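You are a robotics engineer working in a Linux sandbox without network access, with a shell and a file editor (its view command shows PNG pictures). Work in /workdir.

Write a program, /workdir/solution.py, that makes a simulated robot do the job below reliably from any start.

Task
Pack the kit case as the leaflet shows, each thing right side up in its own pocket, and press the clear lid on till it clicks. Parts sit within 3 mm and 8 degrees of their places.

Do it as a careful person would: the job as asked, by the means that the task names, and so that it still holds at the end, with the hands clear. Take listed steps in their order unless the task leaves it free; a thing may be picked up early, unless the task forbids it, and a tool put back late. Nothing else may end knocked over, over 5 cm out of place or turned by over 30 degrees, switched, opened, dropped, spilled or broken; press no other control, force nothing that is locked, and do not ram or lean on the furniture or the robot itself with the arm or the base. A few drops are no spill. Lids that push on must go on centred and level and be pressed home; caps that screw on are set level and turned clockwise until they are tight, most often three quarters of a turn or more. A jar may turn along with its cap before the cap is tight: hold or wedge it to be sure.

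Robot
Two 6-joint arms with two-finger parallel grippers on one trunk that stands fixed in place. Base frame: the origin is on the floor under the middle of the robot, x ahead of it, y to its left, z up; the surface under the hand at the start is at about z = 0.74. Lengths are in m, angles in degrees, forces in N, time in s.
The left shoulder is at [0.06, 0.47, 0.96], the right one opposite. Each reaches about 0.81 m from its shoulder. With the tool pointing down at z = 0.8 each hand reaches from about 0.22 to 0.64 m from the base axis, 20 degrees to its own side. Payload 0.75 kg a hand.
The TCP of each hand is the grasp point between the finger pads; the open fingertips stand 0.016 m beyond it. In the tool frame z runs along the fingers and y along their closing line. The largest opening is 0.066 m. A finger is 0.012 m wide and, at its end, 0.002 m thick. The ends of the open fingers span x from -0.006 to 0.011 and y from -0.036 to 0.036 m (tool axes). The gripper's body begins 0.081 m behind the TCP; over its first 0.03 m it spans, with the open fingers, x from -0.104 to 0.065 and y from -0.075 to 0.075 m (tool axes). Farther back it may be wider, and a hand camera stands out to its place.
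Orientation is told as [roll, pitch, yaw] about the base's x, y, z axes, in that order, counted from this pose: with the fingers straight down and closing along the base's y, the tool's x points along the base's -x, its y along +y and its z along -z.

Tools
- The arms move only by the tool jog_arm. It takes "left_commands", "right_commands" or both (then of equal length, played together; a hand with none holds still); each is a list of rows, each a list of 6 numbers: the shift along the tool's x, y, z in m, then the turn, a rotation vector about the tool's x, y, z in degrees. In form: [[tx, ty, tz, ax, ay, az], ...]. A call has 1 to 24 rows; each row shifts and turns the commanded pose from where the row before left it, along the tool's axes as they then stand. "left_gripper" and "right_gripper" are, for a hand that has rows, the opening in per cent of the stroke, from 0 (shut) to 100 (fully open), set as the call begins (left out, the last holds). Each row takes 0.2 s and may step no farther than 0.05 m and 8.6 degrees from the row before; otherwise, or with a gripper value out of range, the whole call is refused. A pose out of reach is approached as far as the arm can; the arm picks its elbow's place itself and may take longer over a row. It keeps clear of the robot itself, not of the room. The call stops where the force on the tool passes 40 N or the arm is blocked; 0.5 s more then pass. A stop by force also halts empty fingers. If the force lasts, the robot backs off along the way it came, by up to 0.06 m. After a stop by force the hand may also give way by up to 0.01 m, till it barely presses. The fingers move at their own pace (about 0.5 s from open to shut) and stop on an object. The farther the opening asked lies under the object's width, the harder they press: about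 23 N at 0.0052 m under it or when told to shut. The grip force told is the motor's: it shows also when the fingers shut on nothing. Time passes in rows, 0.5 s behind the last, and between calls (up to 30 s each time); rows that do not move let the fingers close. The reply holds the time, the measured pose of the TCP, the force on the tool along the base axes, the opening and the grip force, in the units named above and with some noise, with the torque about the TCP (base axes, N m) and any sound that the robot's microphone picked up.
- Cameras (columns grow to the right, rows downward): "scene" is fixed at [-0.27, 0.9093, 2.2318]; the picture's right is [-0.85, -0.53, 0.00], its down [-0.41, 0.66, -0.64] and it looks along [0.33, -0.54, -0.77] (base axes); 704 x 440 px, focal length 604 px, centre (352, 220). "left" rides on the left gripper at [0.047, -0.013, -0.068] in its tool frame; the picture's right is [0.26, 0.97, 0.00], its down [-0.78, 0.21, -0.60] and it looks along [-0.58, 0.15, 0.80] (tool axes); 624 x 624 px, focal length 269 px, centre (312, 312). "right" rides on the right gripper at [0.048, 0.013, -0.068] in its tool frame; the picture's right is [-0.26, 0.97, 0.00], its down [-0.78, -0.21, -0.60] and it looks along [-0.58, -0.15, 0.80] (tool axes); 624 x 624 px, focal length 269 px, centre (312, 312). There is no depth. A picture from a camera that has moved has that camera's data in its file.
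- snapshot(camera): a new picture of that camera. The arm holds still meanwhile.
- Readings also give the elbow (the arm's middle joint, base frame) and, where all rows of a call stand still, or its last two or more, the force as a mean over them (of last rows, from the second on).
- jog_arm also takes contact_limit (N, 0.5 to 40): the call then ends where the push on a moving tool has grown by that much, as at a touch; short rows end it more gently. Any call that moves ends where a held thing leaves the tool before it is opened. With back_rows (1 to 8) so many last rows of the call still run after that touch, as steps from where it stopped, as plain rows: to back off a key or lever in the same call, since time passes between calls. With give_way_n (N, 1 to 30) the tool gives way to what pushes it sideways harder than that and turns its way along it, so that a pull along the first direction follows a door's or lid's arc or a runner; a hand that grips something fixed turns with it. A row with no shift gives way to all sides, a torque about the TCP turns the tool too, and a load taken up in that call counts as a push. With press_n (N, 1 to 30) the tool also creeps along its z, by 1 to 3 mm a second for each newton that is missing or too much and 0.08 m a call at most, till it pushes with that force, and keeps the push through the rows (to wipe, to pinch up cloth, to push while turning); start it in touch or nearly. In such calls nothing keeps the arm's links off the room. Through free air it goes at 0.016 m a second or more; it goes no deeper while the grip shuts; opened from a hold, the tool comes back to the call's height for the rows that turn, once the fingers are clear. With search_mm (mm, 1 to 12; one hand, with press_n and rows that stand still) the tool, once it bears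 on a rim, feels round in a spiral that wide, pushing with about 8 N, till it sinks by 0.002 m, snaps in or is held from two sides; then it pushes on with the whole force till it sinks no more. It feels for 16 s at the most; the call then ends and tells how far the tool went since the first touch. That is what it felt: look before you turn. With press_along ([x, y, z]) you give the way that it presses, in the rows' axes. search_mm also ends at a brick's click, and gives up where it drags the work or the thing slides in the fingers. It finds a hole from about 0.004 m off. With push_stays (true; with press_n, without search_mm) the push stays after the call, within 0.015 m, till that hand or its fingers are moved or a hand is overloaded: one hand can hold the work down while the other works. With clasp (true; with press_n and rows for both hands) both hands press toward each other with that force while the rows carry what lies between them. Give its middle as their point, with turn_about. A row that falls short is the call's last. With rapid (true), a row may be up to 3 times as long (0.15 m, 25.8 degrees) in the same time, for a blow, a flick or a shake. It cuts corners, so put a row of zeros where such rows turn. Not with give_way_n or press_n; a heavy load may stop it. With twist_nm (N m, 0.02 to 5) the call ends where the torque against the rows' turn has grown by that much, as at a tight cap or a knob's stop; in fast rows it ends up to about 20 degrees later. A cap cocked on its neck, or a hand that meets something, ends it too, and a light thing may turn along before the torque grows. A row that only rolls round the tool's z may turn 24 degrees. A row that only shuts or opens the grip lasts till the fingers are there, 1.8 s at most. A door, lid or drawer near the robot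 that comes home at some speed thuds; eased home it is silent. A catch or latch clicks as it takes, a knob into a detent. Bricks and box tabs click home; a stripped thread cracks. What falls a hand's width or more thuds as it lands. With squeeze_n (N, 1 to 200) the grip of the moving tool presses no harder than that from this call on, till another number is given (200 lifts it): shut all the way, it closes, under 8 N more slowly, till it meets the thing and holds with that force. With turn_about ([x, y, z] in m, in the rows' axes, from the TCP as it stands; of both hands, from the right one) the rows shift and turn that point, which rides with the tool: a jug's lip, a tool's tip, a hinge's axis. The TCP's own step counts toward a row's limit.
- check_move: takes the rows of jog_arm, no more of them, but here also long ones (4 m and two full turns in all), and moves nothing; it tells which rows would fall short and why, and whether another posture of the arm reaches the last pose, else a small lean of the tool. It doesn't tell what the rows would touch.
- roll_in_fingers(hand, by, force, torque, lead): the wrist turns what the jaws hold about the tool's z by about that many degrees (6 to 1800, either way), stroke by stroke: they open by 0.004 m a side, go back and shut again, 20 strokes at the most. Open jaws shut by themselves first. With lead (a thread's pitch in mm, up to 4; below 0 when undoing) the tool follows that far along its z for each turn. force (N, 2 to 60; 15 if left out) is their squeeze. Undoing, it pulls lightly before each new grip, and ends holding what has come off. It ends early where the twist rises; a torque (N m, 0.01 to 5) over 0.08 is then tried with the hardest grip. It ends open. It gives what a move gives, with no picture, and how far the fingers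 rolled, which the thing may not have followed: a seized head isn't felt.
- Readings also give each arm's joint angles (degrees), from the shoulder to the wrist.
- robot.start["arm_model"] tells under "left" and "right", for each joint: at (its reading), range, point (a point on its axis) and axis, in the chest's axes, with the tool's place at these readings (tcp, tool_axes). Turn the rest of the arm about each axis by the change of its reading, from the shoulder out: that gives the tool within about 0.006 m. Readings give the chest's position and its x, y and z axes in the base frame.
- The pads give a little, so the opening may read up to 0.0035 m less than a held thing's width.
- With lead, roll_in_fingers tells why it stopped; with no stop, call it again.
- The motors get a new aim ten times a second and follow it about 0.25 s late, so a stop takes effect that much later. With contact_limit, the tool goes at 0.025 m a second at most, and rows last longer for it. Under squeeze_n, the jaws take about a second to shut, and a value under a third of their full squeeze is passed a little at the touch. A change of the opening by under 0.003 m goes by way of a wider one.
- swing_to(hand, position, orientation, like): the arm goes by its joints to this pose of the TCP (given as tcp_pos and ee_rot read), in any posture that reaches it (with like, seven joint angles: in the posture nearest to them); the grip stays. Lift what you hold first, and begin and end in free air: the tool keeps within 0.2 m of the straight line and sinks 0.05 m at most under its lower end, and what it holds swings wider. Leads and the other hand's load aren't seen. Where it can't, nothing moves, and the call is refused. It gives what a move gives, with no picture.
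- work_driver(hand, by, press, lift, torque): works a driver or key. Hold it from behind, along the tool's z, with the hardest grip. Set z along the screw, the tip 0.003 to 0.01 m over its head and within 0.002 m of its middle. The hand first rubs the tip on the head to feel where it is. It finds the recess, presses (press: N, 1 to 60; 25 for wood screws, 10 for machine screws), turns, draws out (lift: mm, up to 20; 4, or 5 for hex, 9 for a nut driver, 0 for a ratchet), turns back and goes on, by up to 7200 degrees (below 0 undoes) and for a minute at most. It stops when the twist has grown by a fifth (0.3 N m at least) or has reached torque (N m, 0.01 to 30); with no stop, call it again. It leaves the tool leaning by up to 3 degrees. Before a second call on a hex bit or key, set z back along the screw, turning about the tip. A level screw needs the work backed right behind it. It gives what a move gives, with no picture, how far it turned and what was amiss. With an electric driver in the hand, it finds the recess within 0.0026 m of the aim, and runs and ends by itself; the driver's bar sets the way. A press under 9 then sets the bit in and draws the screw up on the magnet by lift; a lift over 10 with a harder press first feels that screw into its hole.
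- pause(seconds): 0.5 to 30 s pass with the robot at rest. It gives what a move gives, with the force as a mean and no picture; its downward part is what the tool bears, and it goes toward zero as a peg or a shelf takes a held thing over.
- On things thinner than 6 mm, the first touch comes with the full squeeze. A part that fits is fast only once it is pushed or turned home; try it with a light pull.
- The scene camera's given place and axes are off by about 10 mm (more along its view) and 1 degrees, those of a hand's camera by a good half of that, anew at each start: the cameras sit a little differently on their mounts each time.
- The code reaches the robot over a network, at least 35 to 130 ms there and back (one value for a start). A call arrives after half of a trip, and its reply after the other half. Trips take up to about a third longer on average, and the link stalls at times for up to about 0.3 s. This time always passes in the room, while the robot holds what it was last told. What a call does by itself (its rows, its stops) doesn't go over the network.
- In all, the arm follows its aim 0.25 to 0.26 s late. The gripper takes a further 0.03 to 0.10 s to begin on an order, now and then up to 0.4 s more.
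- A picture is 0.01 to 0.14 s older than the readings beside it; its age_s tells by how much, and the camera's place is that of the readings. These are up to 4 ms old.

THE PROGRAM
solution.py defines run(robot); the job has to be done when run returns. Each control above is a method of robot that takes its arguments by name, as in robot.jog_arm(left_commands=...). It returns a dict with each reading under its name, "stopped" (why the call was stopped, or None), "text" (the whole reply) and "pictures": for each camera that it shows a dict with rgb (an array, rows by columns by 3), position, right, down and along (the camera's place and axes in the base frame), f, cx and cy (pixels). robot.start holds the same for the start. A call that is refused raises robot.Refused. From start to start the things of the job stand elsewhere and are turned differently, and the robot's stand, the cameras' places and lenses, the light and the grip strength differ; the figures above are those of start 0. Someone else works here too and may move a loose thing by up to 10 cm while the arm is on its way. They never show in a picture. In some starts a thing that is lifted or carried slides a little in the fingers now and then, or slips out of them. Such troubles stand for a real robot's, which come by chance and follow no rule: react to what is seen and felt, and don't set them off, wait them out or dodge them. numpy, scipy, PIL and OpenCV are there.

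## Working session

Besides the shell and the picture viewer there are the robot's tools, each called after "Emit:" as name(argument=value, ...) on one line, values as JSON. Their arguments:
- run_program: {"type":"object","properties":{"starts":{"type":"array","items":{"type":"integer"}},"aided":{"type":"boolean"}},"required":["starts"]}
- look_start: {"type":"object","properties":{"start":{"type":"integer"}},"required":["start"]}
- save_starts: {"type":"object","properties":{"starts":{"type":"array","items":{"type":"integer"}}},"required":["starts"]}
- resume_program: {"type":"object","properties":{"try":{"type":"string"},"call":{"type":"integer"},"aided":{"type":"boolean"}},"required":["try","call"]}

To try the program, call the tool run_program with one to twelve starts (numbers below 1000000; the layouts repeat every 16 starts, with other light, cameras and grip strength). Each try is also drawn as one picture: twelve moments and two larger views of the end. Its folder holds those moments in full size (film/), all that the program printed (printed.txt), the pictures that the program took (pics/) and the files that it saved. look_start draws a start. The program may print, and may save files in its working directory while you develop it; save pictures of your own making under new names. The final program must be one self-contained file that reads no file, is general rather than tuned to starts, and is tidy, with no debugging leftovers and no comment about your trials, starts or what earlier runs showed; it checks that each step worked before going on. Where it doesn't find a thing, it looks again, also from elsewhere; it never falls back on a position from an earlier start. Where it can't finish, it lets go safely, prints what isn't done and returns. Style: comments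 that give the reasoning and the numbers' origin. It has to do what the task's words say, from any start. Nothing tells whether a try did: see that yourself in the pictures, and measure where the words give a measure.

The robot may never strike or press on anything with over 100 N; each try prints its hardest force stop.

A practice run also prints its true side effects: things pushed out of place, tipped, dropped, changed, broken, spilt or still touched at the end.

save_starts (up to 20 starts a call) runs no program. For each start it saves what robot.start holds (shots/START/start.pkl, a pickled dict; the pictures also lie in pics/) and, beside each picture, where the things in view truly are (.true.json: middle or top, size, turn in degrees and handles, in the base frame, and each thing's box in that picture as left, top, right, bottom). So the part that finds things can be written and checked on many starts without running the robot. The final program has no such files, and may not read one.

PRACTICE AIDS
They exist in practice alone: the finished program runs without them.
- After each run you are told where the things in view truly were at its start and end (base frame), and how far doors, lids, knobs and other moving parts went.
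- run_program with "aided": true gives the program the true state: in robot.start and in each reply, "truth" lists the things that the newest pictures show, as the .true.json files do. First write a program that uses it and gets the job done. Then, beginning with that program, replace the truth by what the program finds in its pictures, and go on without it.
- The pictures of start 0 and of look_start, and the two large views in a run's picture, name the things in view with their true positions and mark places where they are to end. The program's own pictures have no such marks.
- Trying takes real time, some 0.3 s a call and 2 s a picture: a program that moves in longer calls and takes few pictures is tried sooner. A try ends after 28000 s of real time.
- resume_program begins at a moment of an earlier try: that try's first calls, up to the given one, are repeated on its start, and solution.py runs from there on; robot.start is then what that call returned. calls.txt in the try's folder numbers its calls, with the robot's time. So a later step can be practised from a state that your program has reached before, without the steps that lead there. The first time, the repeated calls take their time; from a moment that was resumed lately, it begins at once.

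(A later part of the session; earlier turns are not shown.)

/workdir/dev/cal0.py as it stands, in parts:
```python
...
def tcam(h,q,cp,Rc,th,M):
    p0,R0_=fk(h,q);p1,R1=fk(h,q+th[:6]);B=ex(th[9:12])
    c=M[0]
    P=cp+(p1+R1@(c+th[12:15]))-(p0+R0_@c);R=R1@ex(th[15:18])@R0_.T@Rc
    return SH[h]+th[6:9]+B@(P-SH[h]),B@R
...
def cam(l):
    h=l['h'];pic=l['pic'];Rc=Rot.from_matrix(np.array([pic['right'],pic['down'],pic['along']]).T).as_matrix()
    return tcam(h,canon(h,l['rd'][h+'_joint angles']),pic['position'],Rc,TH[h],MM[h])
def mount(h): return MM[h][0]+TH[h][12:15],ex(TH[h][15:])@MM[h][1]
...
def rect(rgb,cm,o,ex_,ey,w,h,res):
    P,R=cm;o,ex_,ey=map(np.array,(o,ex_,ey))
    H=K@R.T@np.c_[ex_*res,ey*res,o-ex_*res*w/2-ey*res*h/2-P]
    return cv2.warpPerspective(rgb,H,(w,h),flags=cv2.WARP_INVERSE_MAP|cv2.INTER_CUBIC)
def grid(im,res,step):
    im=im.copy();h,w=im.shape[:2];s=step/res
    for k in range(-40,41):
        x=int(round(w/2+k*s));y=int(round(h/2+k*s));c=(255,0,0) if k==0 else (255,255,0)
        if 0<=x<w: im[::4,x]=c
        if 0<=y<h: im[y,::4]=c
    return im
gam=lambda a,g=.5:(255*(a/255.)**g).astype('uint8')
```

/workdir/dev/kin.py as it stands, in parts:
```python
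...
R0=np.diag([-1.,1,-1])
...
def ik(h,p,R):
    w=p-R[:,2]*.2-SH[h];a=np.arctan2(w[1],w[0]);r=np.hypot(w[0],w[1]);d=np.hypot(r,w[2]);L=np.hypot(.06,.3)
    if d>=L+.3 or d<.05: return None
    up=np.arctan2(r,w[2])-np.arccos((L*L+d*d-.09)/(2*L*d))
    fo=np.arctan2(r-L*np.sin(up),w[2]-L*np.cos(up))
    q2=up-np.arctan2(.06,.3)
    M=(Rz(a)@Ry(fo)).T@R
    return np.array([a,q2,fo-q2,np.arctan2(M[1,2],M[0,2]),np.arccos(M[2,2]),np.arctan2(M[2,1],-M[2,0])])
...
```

View /tmp/a.png

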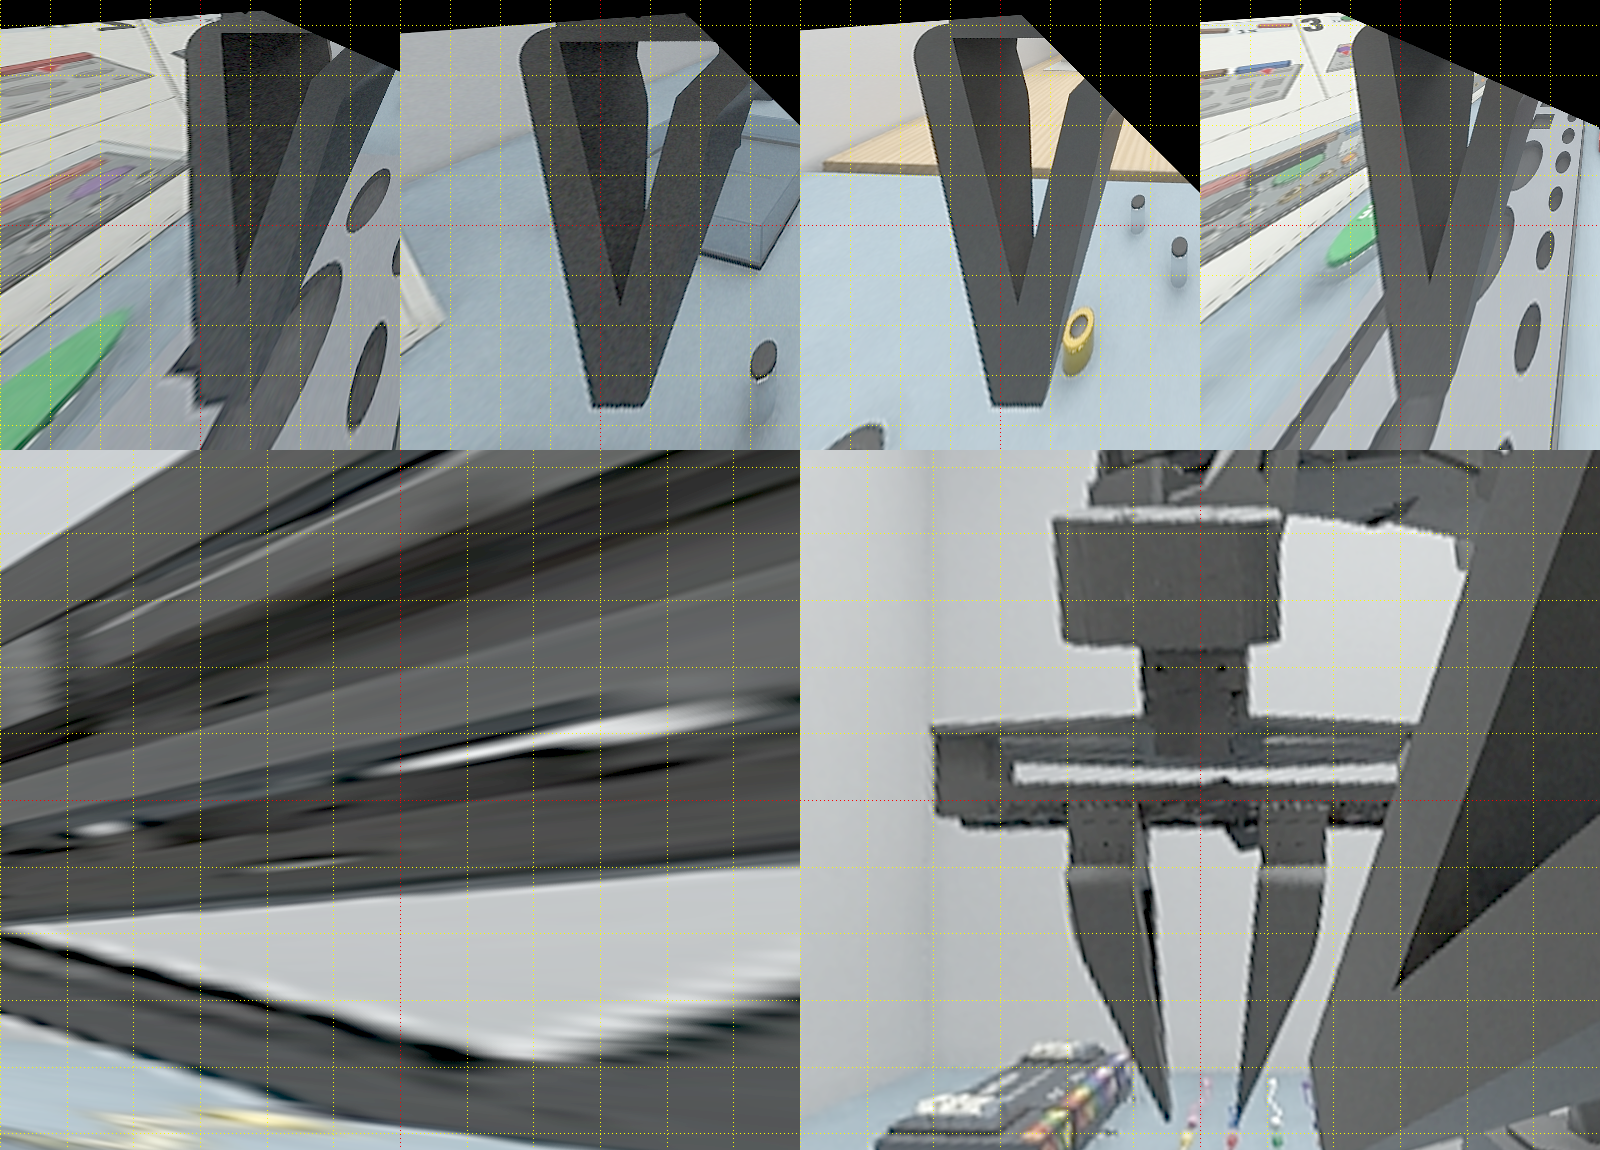

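```bash
cd /workdir; cat > dev/t6.py <<'E'
from cal0 import *
L=pickle.load(open('runs/004_start0/log.pkl','rb'));L6=pickle.load(open('runs/006_start0/log.pkl','rb'))
SEC=np.array([[16,-2,8,0,2],[-20,-9.5,20,3,17],[-38,-13,27,4.5,25],[-58,-16,33,6.5,29],[-66,-13,30,7,29]])/1000
ims=[]
for h in ['right','left']:
    F=[l for l in L if l['tag']=='fing' and l['h']==h]
    for l in (F[1],F[4]):
        g=l['rd'][h+'_finger_gap'];im=gam(l['pic']['rgb']).copy();P,R=mount(h)
        for sg in(1,-1):
            X=np.array([[x,sg*(g/2+y),s[0]] for s in SEC for x in s[1:3] for y in s[3:5]]);Y=(X-P)@R;u=Y[:,:2]/Y[:,2:]*269.1+311.5
            cv2.polylines(im,[cv2.convexHull(u.astype(np.int32))],True,(255,0,0))
        ims.append(im[150:,60:560])
G=[l for l in L6 if l['tag']=='grip'];ims2=[]
for l,ax in [(G[4],0),(G[1],0)]:
    h='right';p=np.array([.3606,-.0604,.9326]);R=R0;q=ik(h,p,R);p,R=tcam(h,q,p,R,np.r_[TH[h][:12],np.zeros(6)],(np.zeros(3),))
    ims2.append(grid(gam(rect(l['pic']['rgb'],cam(l),p-R[:,2]*.1,R[:,ax],R[:,2],1000,600,.0005)),.0005,.02))
cv2.imwrite('/tmp/a.png',np.vstack([np.hstack(ims),np.hstack(ims2)])[...,::-1])
E
python3 dev/t6.py
```

```text
(no output)
```

View /tmp/a.png

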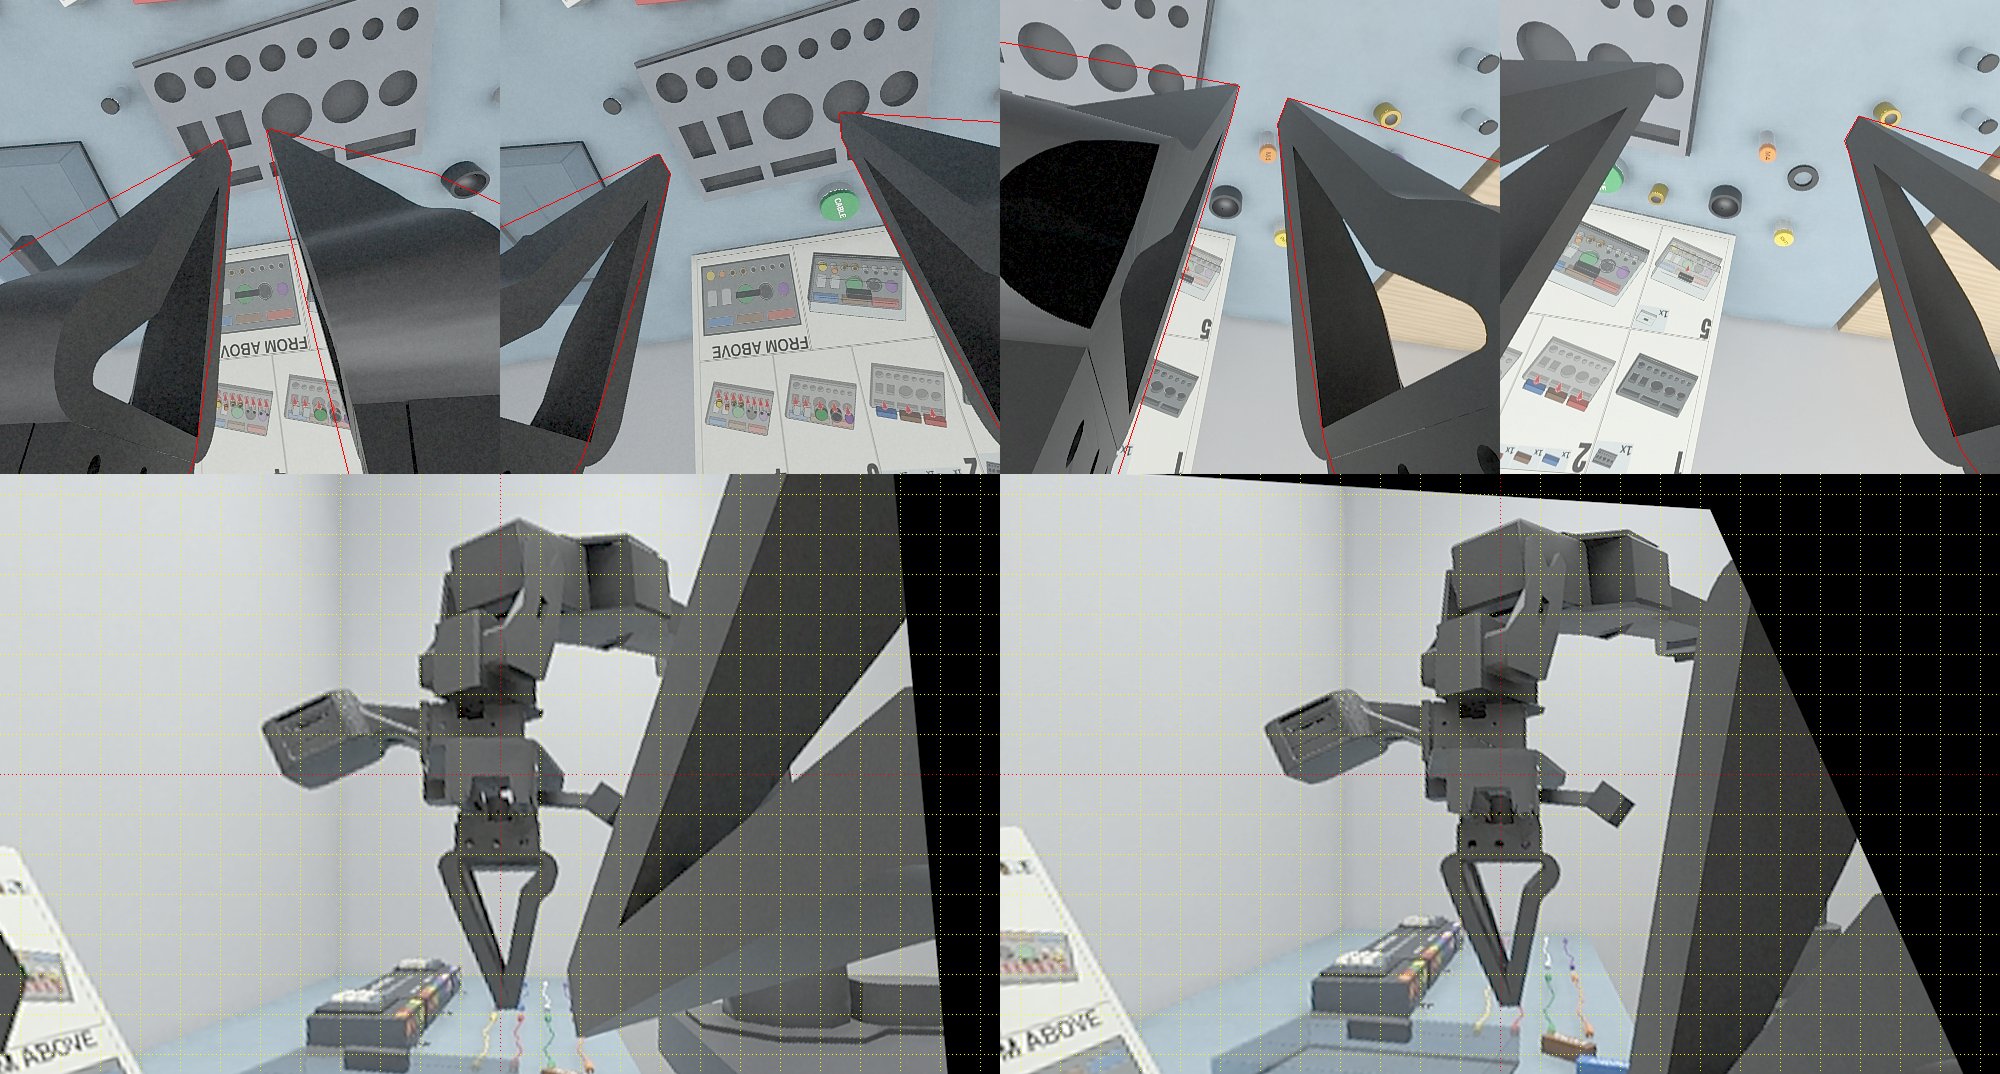

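```bash
cd /workdir; cat > dev/t7.py <<'E'
from cal0 import *
L=pickle.load(open('runs/004_start0/log.pkl','rb'));L6=pickle.load(open('runs/006_start0/log.pkl','rb'))
C=[l for l in L if l['tag']=='cal'];ck=np.array([.418,-.07,.762])
ims=np.array([rect(l['pic']['rgb'],cam(l),ck,[0,-1.,0],[-1.,0,0],1000,700,.0003) for l in C]).astype(np.float32)
ims[ims.max(-1)<25]=np.nan
m=np.nanmedian(ims,0);m=np.nan_to_num(m)
r=m[...,0]/(m[...,2]+1)
for nm,pr,c in [('x',r[250:300].mean(0),500),('y',r[:,300:700].mean(1),350)]:
    d=np.abs(np.gradient(pr));n=len(d)
    for a,b in [(30,90),(n-90,n-30)]:
        k=a+d[a:b].argmax();w=d[k-3:k+4];print(nm,((w@np.arange(k-3,k+4))/w.sum()-c)*.3)
lo=[l for l in L6 if l['tag']=='low']
s1=grid(gam(rect(lo[1]['pic']['rgb'],cam(lo[1]),ck+[0,-.134,-.011],[1.,0,0],[0,0,-1.],1000,200,.0002)),.0002,.005)
s2=grid(gam(rect(lo[0]['pic']['rgb'],cam(lo[0]),ck+[-.089,-.05,-.011],[0,-1.,0],[0,0,-1.],1000,200,.0002)),.0002,.005)
s3=grid(gam(rect(lo[4]['pic']['rgb'],cam(lo[4]),ck+[.0602+.0107,0,0],[0,-1.,0],[0,0,-1.],1000,300,.0001)),.0001,.005)
im=gam(lo[2]['pic']['rgb'],.6).copy();P,R=cam(lo[2]);im=cv2.resize(im,None,fx=3,fy=3)
for d,c in [(.01,(255,0,0))]:
  for x,y,r_ in [(5.96,0,25.7),(-52.3,0,22.7),(39.1,-60.2,11.7),(71.2,-60.2,10.2)]:
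    a=np.linspace(0,6.28,60);X=ck+np.c_[y+r_*np.sin(a),-x-r_*np.cos(a),0*a-d*1000]/1000;Y=(X-P)@R;u=(Y[:,:2]/Y[:,2:]*269.1+312)*3
    for p in u:cv2.circle(im,tuple(int(v) for v in p),1,c,-1)
cv2.imwrite('/tmp/a.png',np.vstack([np.hstack([m.astype('uint8'),np.vstack([s1,s2,s3])])])[...,::-1])
cv2.imwrite('/tmp/b.png',im[150:950,450:1550,::-1])
E
python3 dev/t7.py 2>/dev/null
```

```text
x -130.31816666150996
x 130.50952437102964
y -84.76379304991445
y 88.73457330366334
```

View /tmp/a.png

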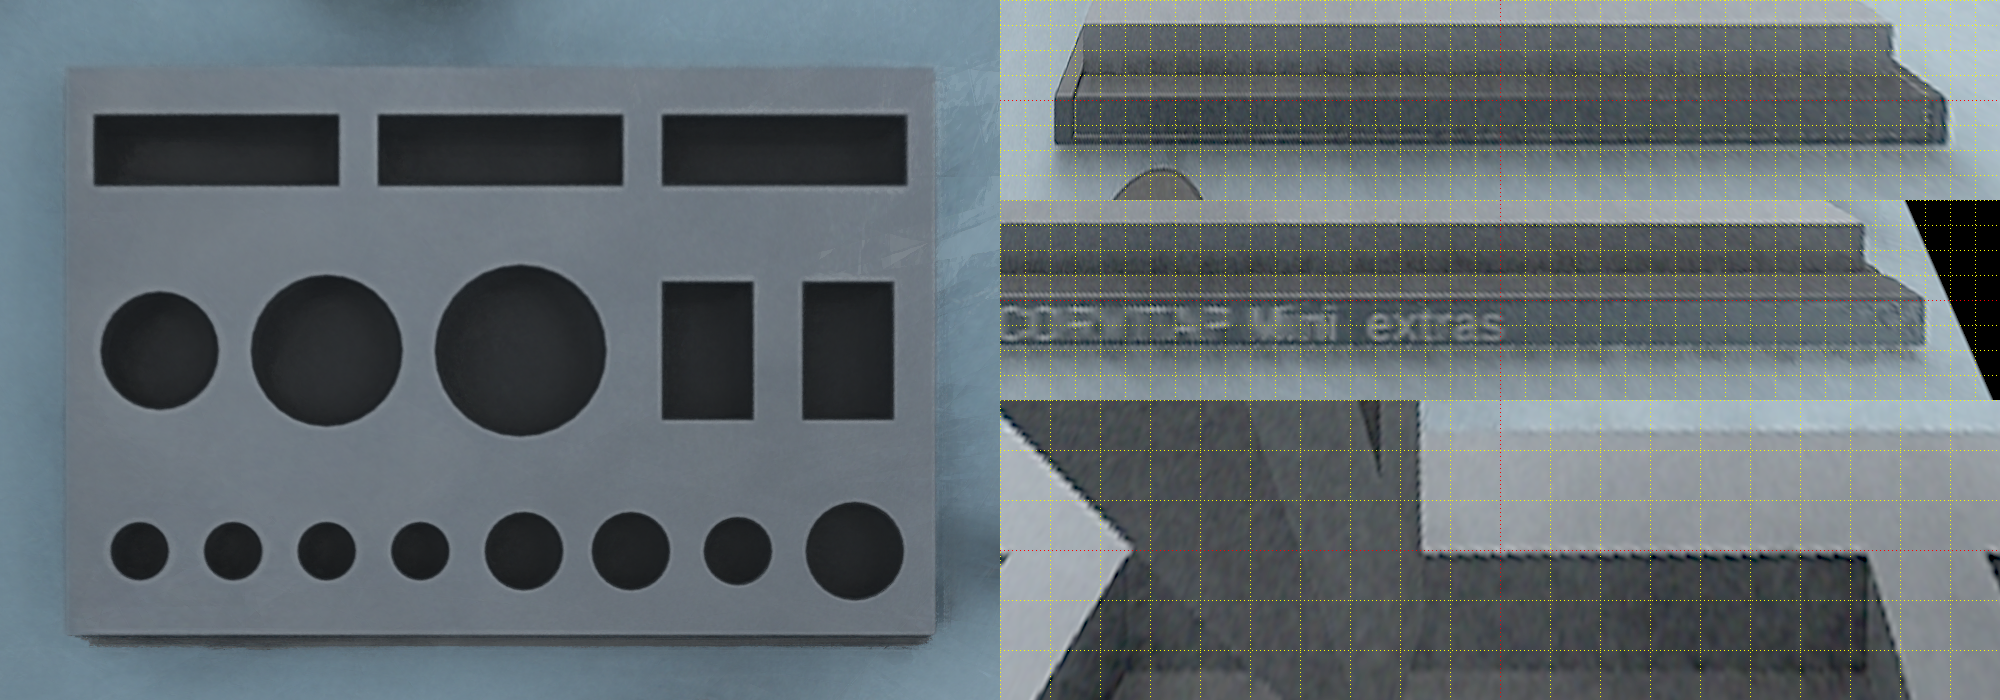

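View /tmp/c.png

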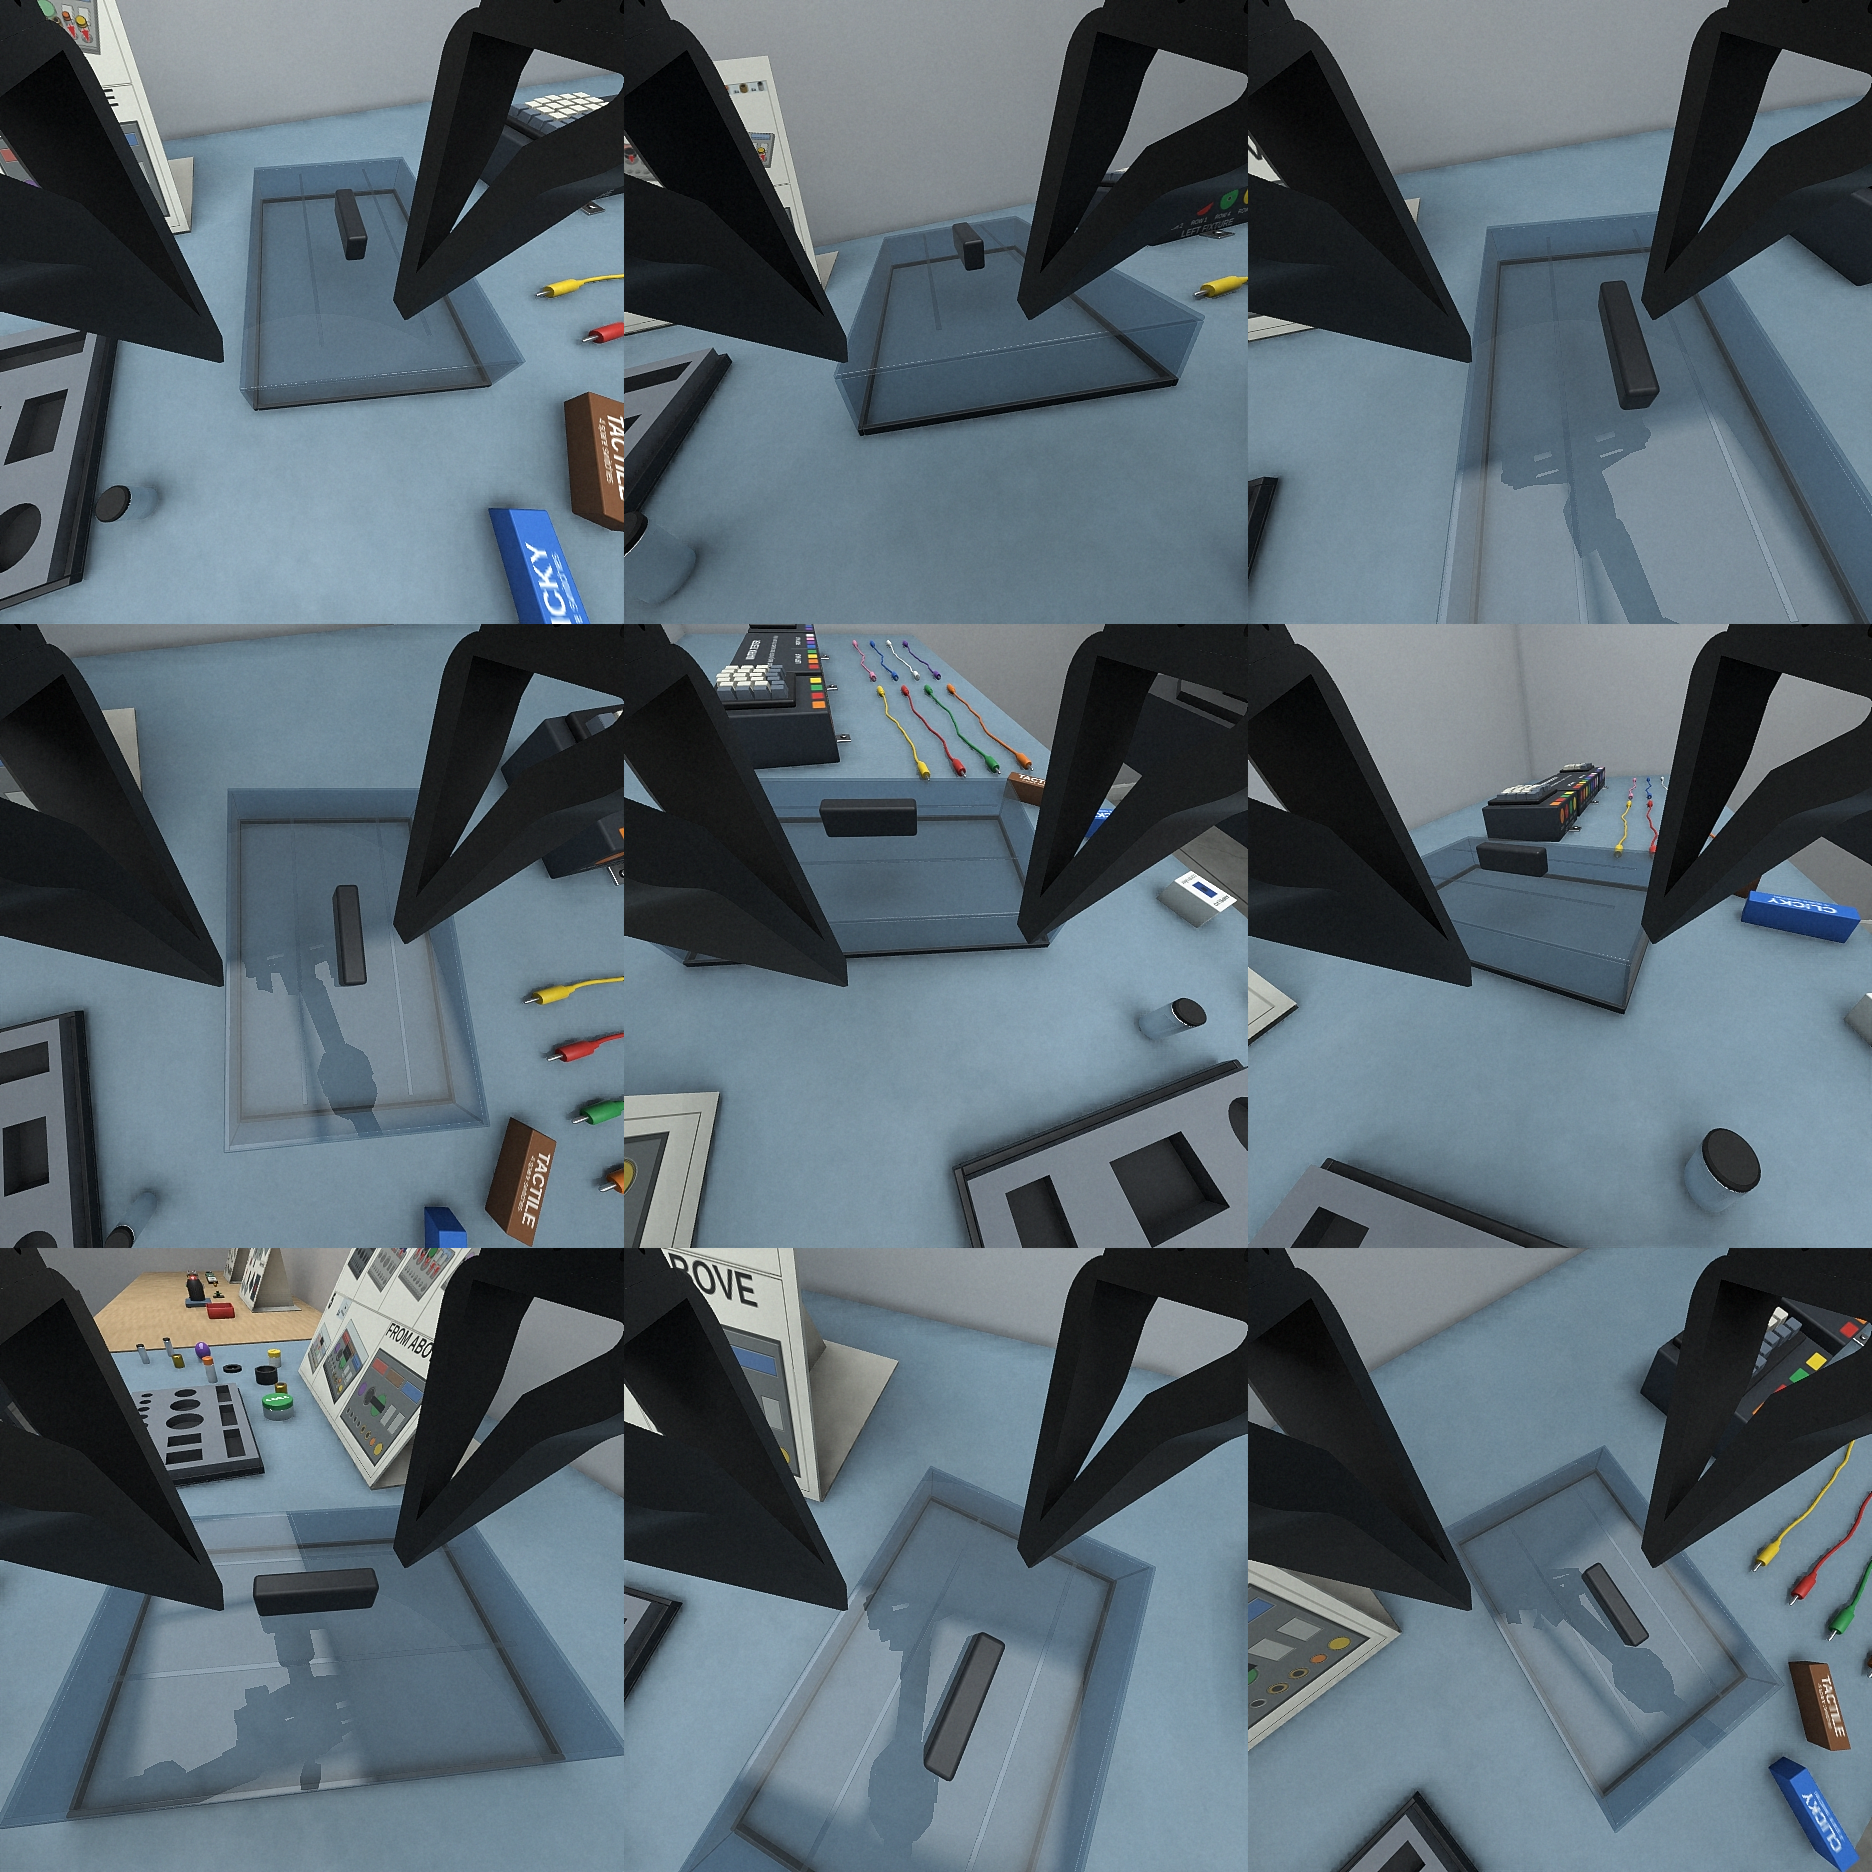

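```bash
cd /workdir; cat > dev/t8.py <<'E'
from cal0 import *
L6=pickle.load(open('runs/006_start0/log.pkl','rb'))
lo=[l for l in L6 if l['tag']=='lid']
def ray(i,u,v):
    u=623-(u-624*(i%3));v=623-(v-624*(i//3));P,R=cam(lo[i]);d=R@[(u-311.5)/269.1,(v-311.5)/269.1,1];return P,d/np.linalg.norm(d)
def tri(*o):
    A=0;b=0
    for x in o:P,d=ray(*x);M=np.eye(3)-np.outer(d,d);A=A+M;b=b+M@P
    return np.linalg.solve(A,b)
def onz(o,z=.74):P,d=ray(*o);return P+d*(z-P[2])/d[2]
a=onz((1,860,436));b=onz((1,1176,385));print(a,b,np.linalg.norm(a-b))
t1=tri((0,240,390),(1,835,377),(3,224,1151),(8,1616,1831));t2=tri((0,524,361),(1,1203,320),(3,489,1125),(8,1780,1684))
t3=tri((0,254,168),(2,1486,227),(3,228,789),(7,931,1466),(8,1449,1536));t4=tri((0,404,157),(7,1154,1568),(8,1604,1446))
print(t1,t2,t3,t4,np.linalg.norm(t1-t2),np.linalg.norm(t1-t3),np.linalg.norm(t2-t4))
c=(t1+t2+t3+t4)/4;ux=(t3-t1+t4-t2);ux[2]=0;ux/=np.linalg.norm(ux);uy=np.cross([0,0,1],ux);c[2]=.74;print(c,ux)
z=np.array([0,0,1.])
A=grid(gam(rect(lo[1]['pic']['rgb'],cam(lo[1]),c-ux*.134+z*.025,-uy,-z,1000,330,.0002),.7),.0002,.01)
B=grid(gam(rect(lo[6]['pic']['rgb'],cam(lo[6]),c-uy*.006+z*.06,ux,-z,500,330,.0002),.7),.0002,.005)
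B2=grid(gam(rect(lo[7]['pic']['rgb'],cam(lo[7]),c+z*.066,ux,-uy,500,330,.0002),.7),.0002,.005)
Cc=grid(gam(rect(lo[3]['pic']['rgb'],cam(lo[3]),c+z*.004,ux,-uy,1000,660,.0003),.9),.0003,.01)
cv2.imwrite('/tmp/a.png',np.hstack([np.vstack([A,np.hstack([B,B2])]),Cc])[...,::-1])
E
python3 dev/t8.py 2>/dev/null
```

```text
[ 0.3918 -0.3091  0.74  ] [ 0.3578 -0.4838  0.74  ] 0.17802707428078862
[ 0.3919 -0.3098  0.7844] [ 0.358  -0.4836  0.7834] [ 0.647  -0.3615  0.7899] [ 0.6196 -0.5357  0.7843] 0.1771138666108213 0.2603867036963449 0.2667187280280295
[ 0.5041 -0.4226  0.74  ] [ 0.9804 -0.197   0.    ]
```

View /tmp/a.png

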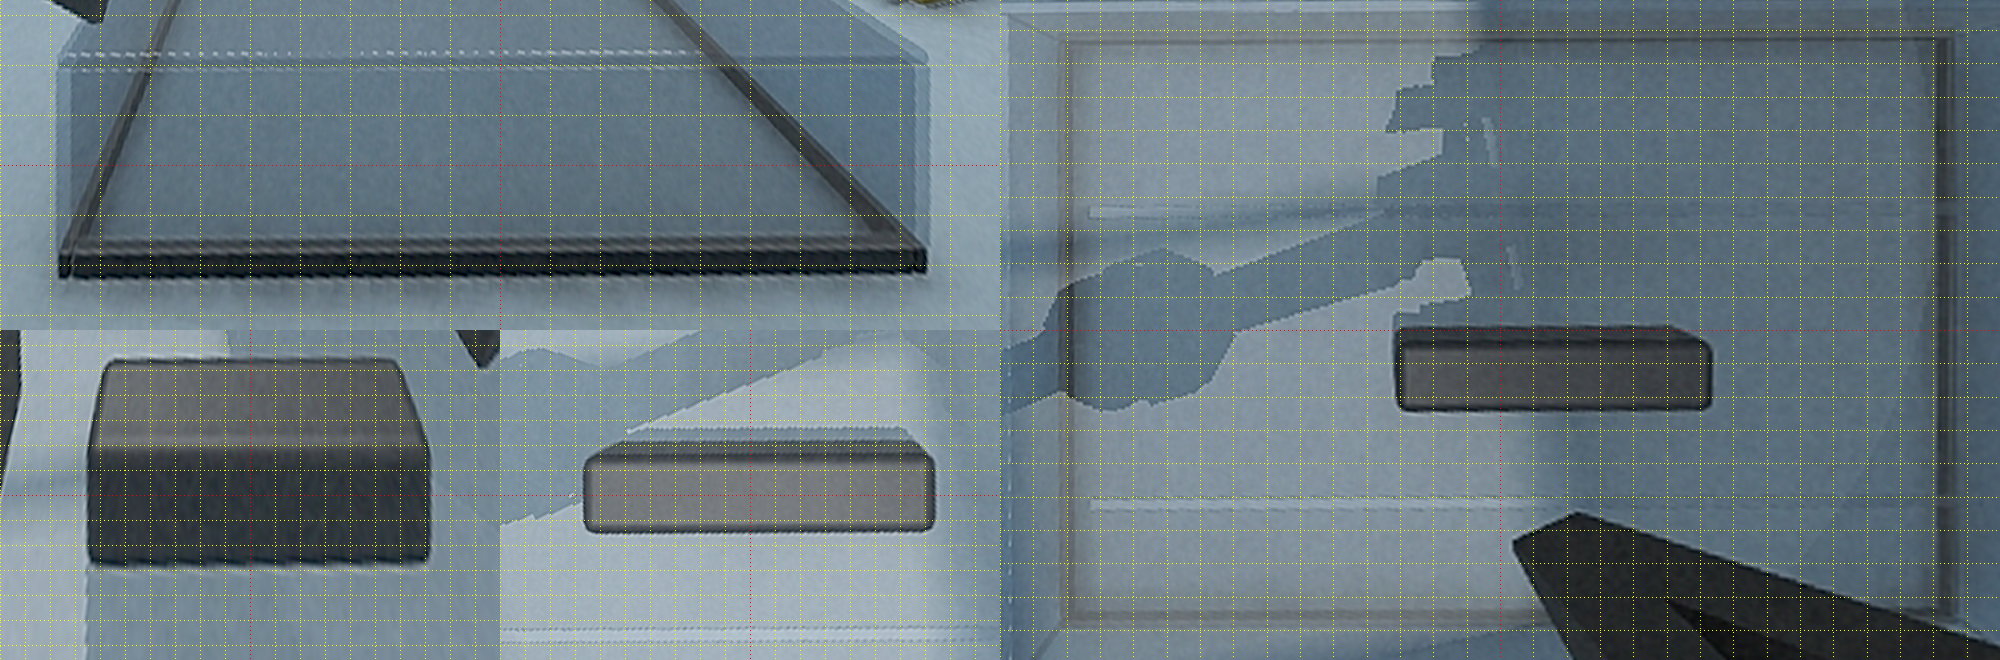

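Emit:
save_starts(starts=[116,117,118,119,120,121,122,123,124,125,126,127,128,129,130,131,132,133,134,135])

```text
shots/116: start.pkl, pics/000_scene.true.json, pics/000_right.true.json, pics/000_left.true.json
shots/117: start.pkl, pics/000_scene.true.json, pics/000_right.true.json, pics/000_left.true.json
shots/118: start.pkl, pics/000_scene.true.json, pics/000_right.true.json, pics/000_left.true.json
shots/119: start.pkl, pics/000_scene.true.json, pics/000_right.true.json, pics/000_left.true.json
shots/120: start.pkl, pics/000_scene.true.json, pics/000_right.true.json, pics/000_left.true.json
shots/121: start.pkl, pics/000_scene.true.json, pics/000_right.true.json, pics/000_left.true.json
shots/122: start.pkl, pics/000_scene.true.json, pics/000_right.true.json, pics/000_left.true.json
shots/123: start.pkl, pics/000_scene.true.json, pics/000_right.true.json, pics/000_left.true.json
shots/124: start.pkl, pics/000_scene.true.json, pics/000_right.true.json, pics/000_left.true.json
shots/125: start.pkl, pics/000_scene.true.json, pics/000_right.true.json, pics/000_left.true.json
shots/126: start.pkl, pics/000_scene.true.json, pics/000_right.true.json, pics/000_left.true.json
shots/127: start.pkl, pics/000_scene.true.json, pics/000_right.true.json, pics/000_left.true.json
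shots/128: start.pkl, pics/000_scene.true.json, pics/000_right.true.json, pics/000_left.true.json
shots/129: start.pkl, pics/000_scene.true.json, pics/000_right.true.json, pics/000_left.true.json
shots/130: start.pkl, pics/000_scene.true.json, pics/000_right.true.json, pics/000_left.true.json
shots/131: start.pkl, pics/000_scene.true.json, pics/000_right.true.json, pics/000_left.true.json
shots/132: start.pkl, pics/000_scene.true.json, pics/000_right.true.json, pics/000_left.true.json
shots/133: start.pkl, pics/000_scene.true.json, pics/000_right.true.json, pics/000_left.true.json
shots/134: start.pkl, pics/000_scene.true.json, pics/000_right.true.json, pics/000_left.true.json
shots/135: start.pkl, pics/000_scene.true.json, pics/000_right.true.json, pics/000_left.true.json
```

```bash
cd /workdir; cat > dev/t9.py <<'E'
import glob,json,numpy as np,cv2,os
from collections import defaultdict
T=defaultdict(list);tabs=[]
for d in sorted(glob.glob('shots/*'),key=lambda s:int(s[6:])):
    for c in ['left','right']:
        im=cv2.imread(f'{d}/pics/000_{c}.png')[...,::-1];J=json.load(open(f'{d}/pics/000_{c}.true.json'))
        f=im[40:330,100:520].reshape(-1,3).astype(float);m=(f[:,2]>f[:,0]*1.15)&(f[:,1]>55);tab=np.median(f[m],0);tabs.append(tab)
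        for t in J['things']:
            if 'box' not in t or 'case' in t['name']:continue
            l,u,r,b=t['box']
            if min(l,u)<3 or max(r,b)>620 or u>260:continue
            cx,cy=(l+r)//2,(u+b)//2;s=max(r-l,b-u)//2+4
            T[t['name']].append(cv2.resize(cv2.getRectSubPix(np.ascontiguousarray(im),(2*s,2*s),(cx,cy)),(62,62),interpolation=cv2.INTER_CUBIC))
tabs=np.array(tabs);print(np.percentile(tabs,[0,10,50,90,100],axis=0),np.percentile(np.log(tabs[:,[0,2]]/tabs[:,1:2]),[0,10,50,90,100],axis=0))
rows=[]
for k,v in T.items():
    v=v[::max(1,len(v)//30)][:30];v+= [np.zeros((62,62,3),'uint8')]*(30-len(v));rows.append(np.hstack(v))
cv2.imwrite('/tmp/a.png',np.vstack(rows)[...,::-1])
E
python3 dev/t9.py; python3 - <<'E'
import json
for a,b in [(4,116),(0,128),(5,133)]:
    print([[t['centre'],t['yaw']] for t in json.load(open(f'/workdir/shots/{a}/pics/000_scene.true.json'))['things'][:3]],[[t['centre'],t['yaw']] for t in json.load(open(f'/workdir/shots/{b}/pics/000_scene.true.json'))['things'][:3]])
E
```

```text
[[nan nan nan]
 [nan nan nan]
 [nan nan nan]
 [nan nan nan]
 [nan nan nan]] [[nan nan]
 [nan nan]
 [nan nan]
 [nan nan]
 [nan nan]]
[[[0.454, -0.071, 0.751], -8.0], [[0.319, -0.236, 0.751], 177.0], [[0.384, -0.501, 0.751], 113.0]] [[[0.454, -0.071, 0.751], -8.0], [[0.319, -0.236, 0.751], 177.0], [[0.384, -0.501, 0.751], 113.0]]
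[[[0.418, -0.07, 0.751], -90.0], [[0.285, -0.137, 0.751], 79.0], [[0.3, -0.511, 0.751], 139.0]] [[[0.418, -0.07, 0.751], -90.0], [[0.285, -0.137, 0.751], 79.0], [[0.3, -0.511, 0.751], 139.0]]
[[[0.518, -0.197, 0.751], 179.0], [[0.327, -0.309, 0.751], -85.0], [[0.401, -0.584, 0.751], 94.0]] [[[0.518, -0.197, 0.751], 179.0], [[0.327, -0.309, 0.751], -85.0], [[0.401, -0.584, 0.751], 94.0]]
numpy/_core/fromnumeric.py:3860: RuntimeWarning: Mean of empty slice.
  return _methods._mean(a, axis=axis, dtype=dtype,
numpy/_core/_methods.py:136: RuntimeWarning: invalid value encountered in divide
  ret = um.true_divide(
```

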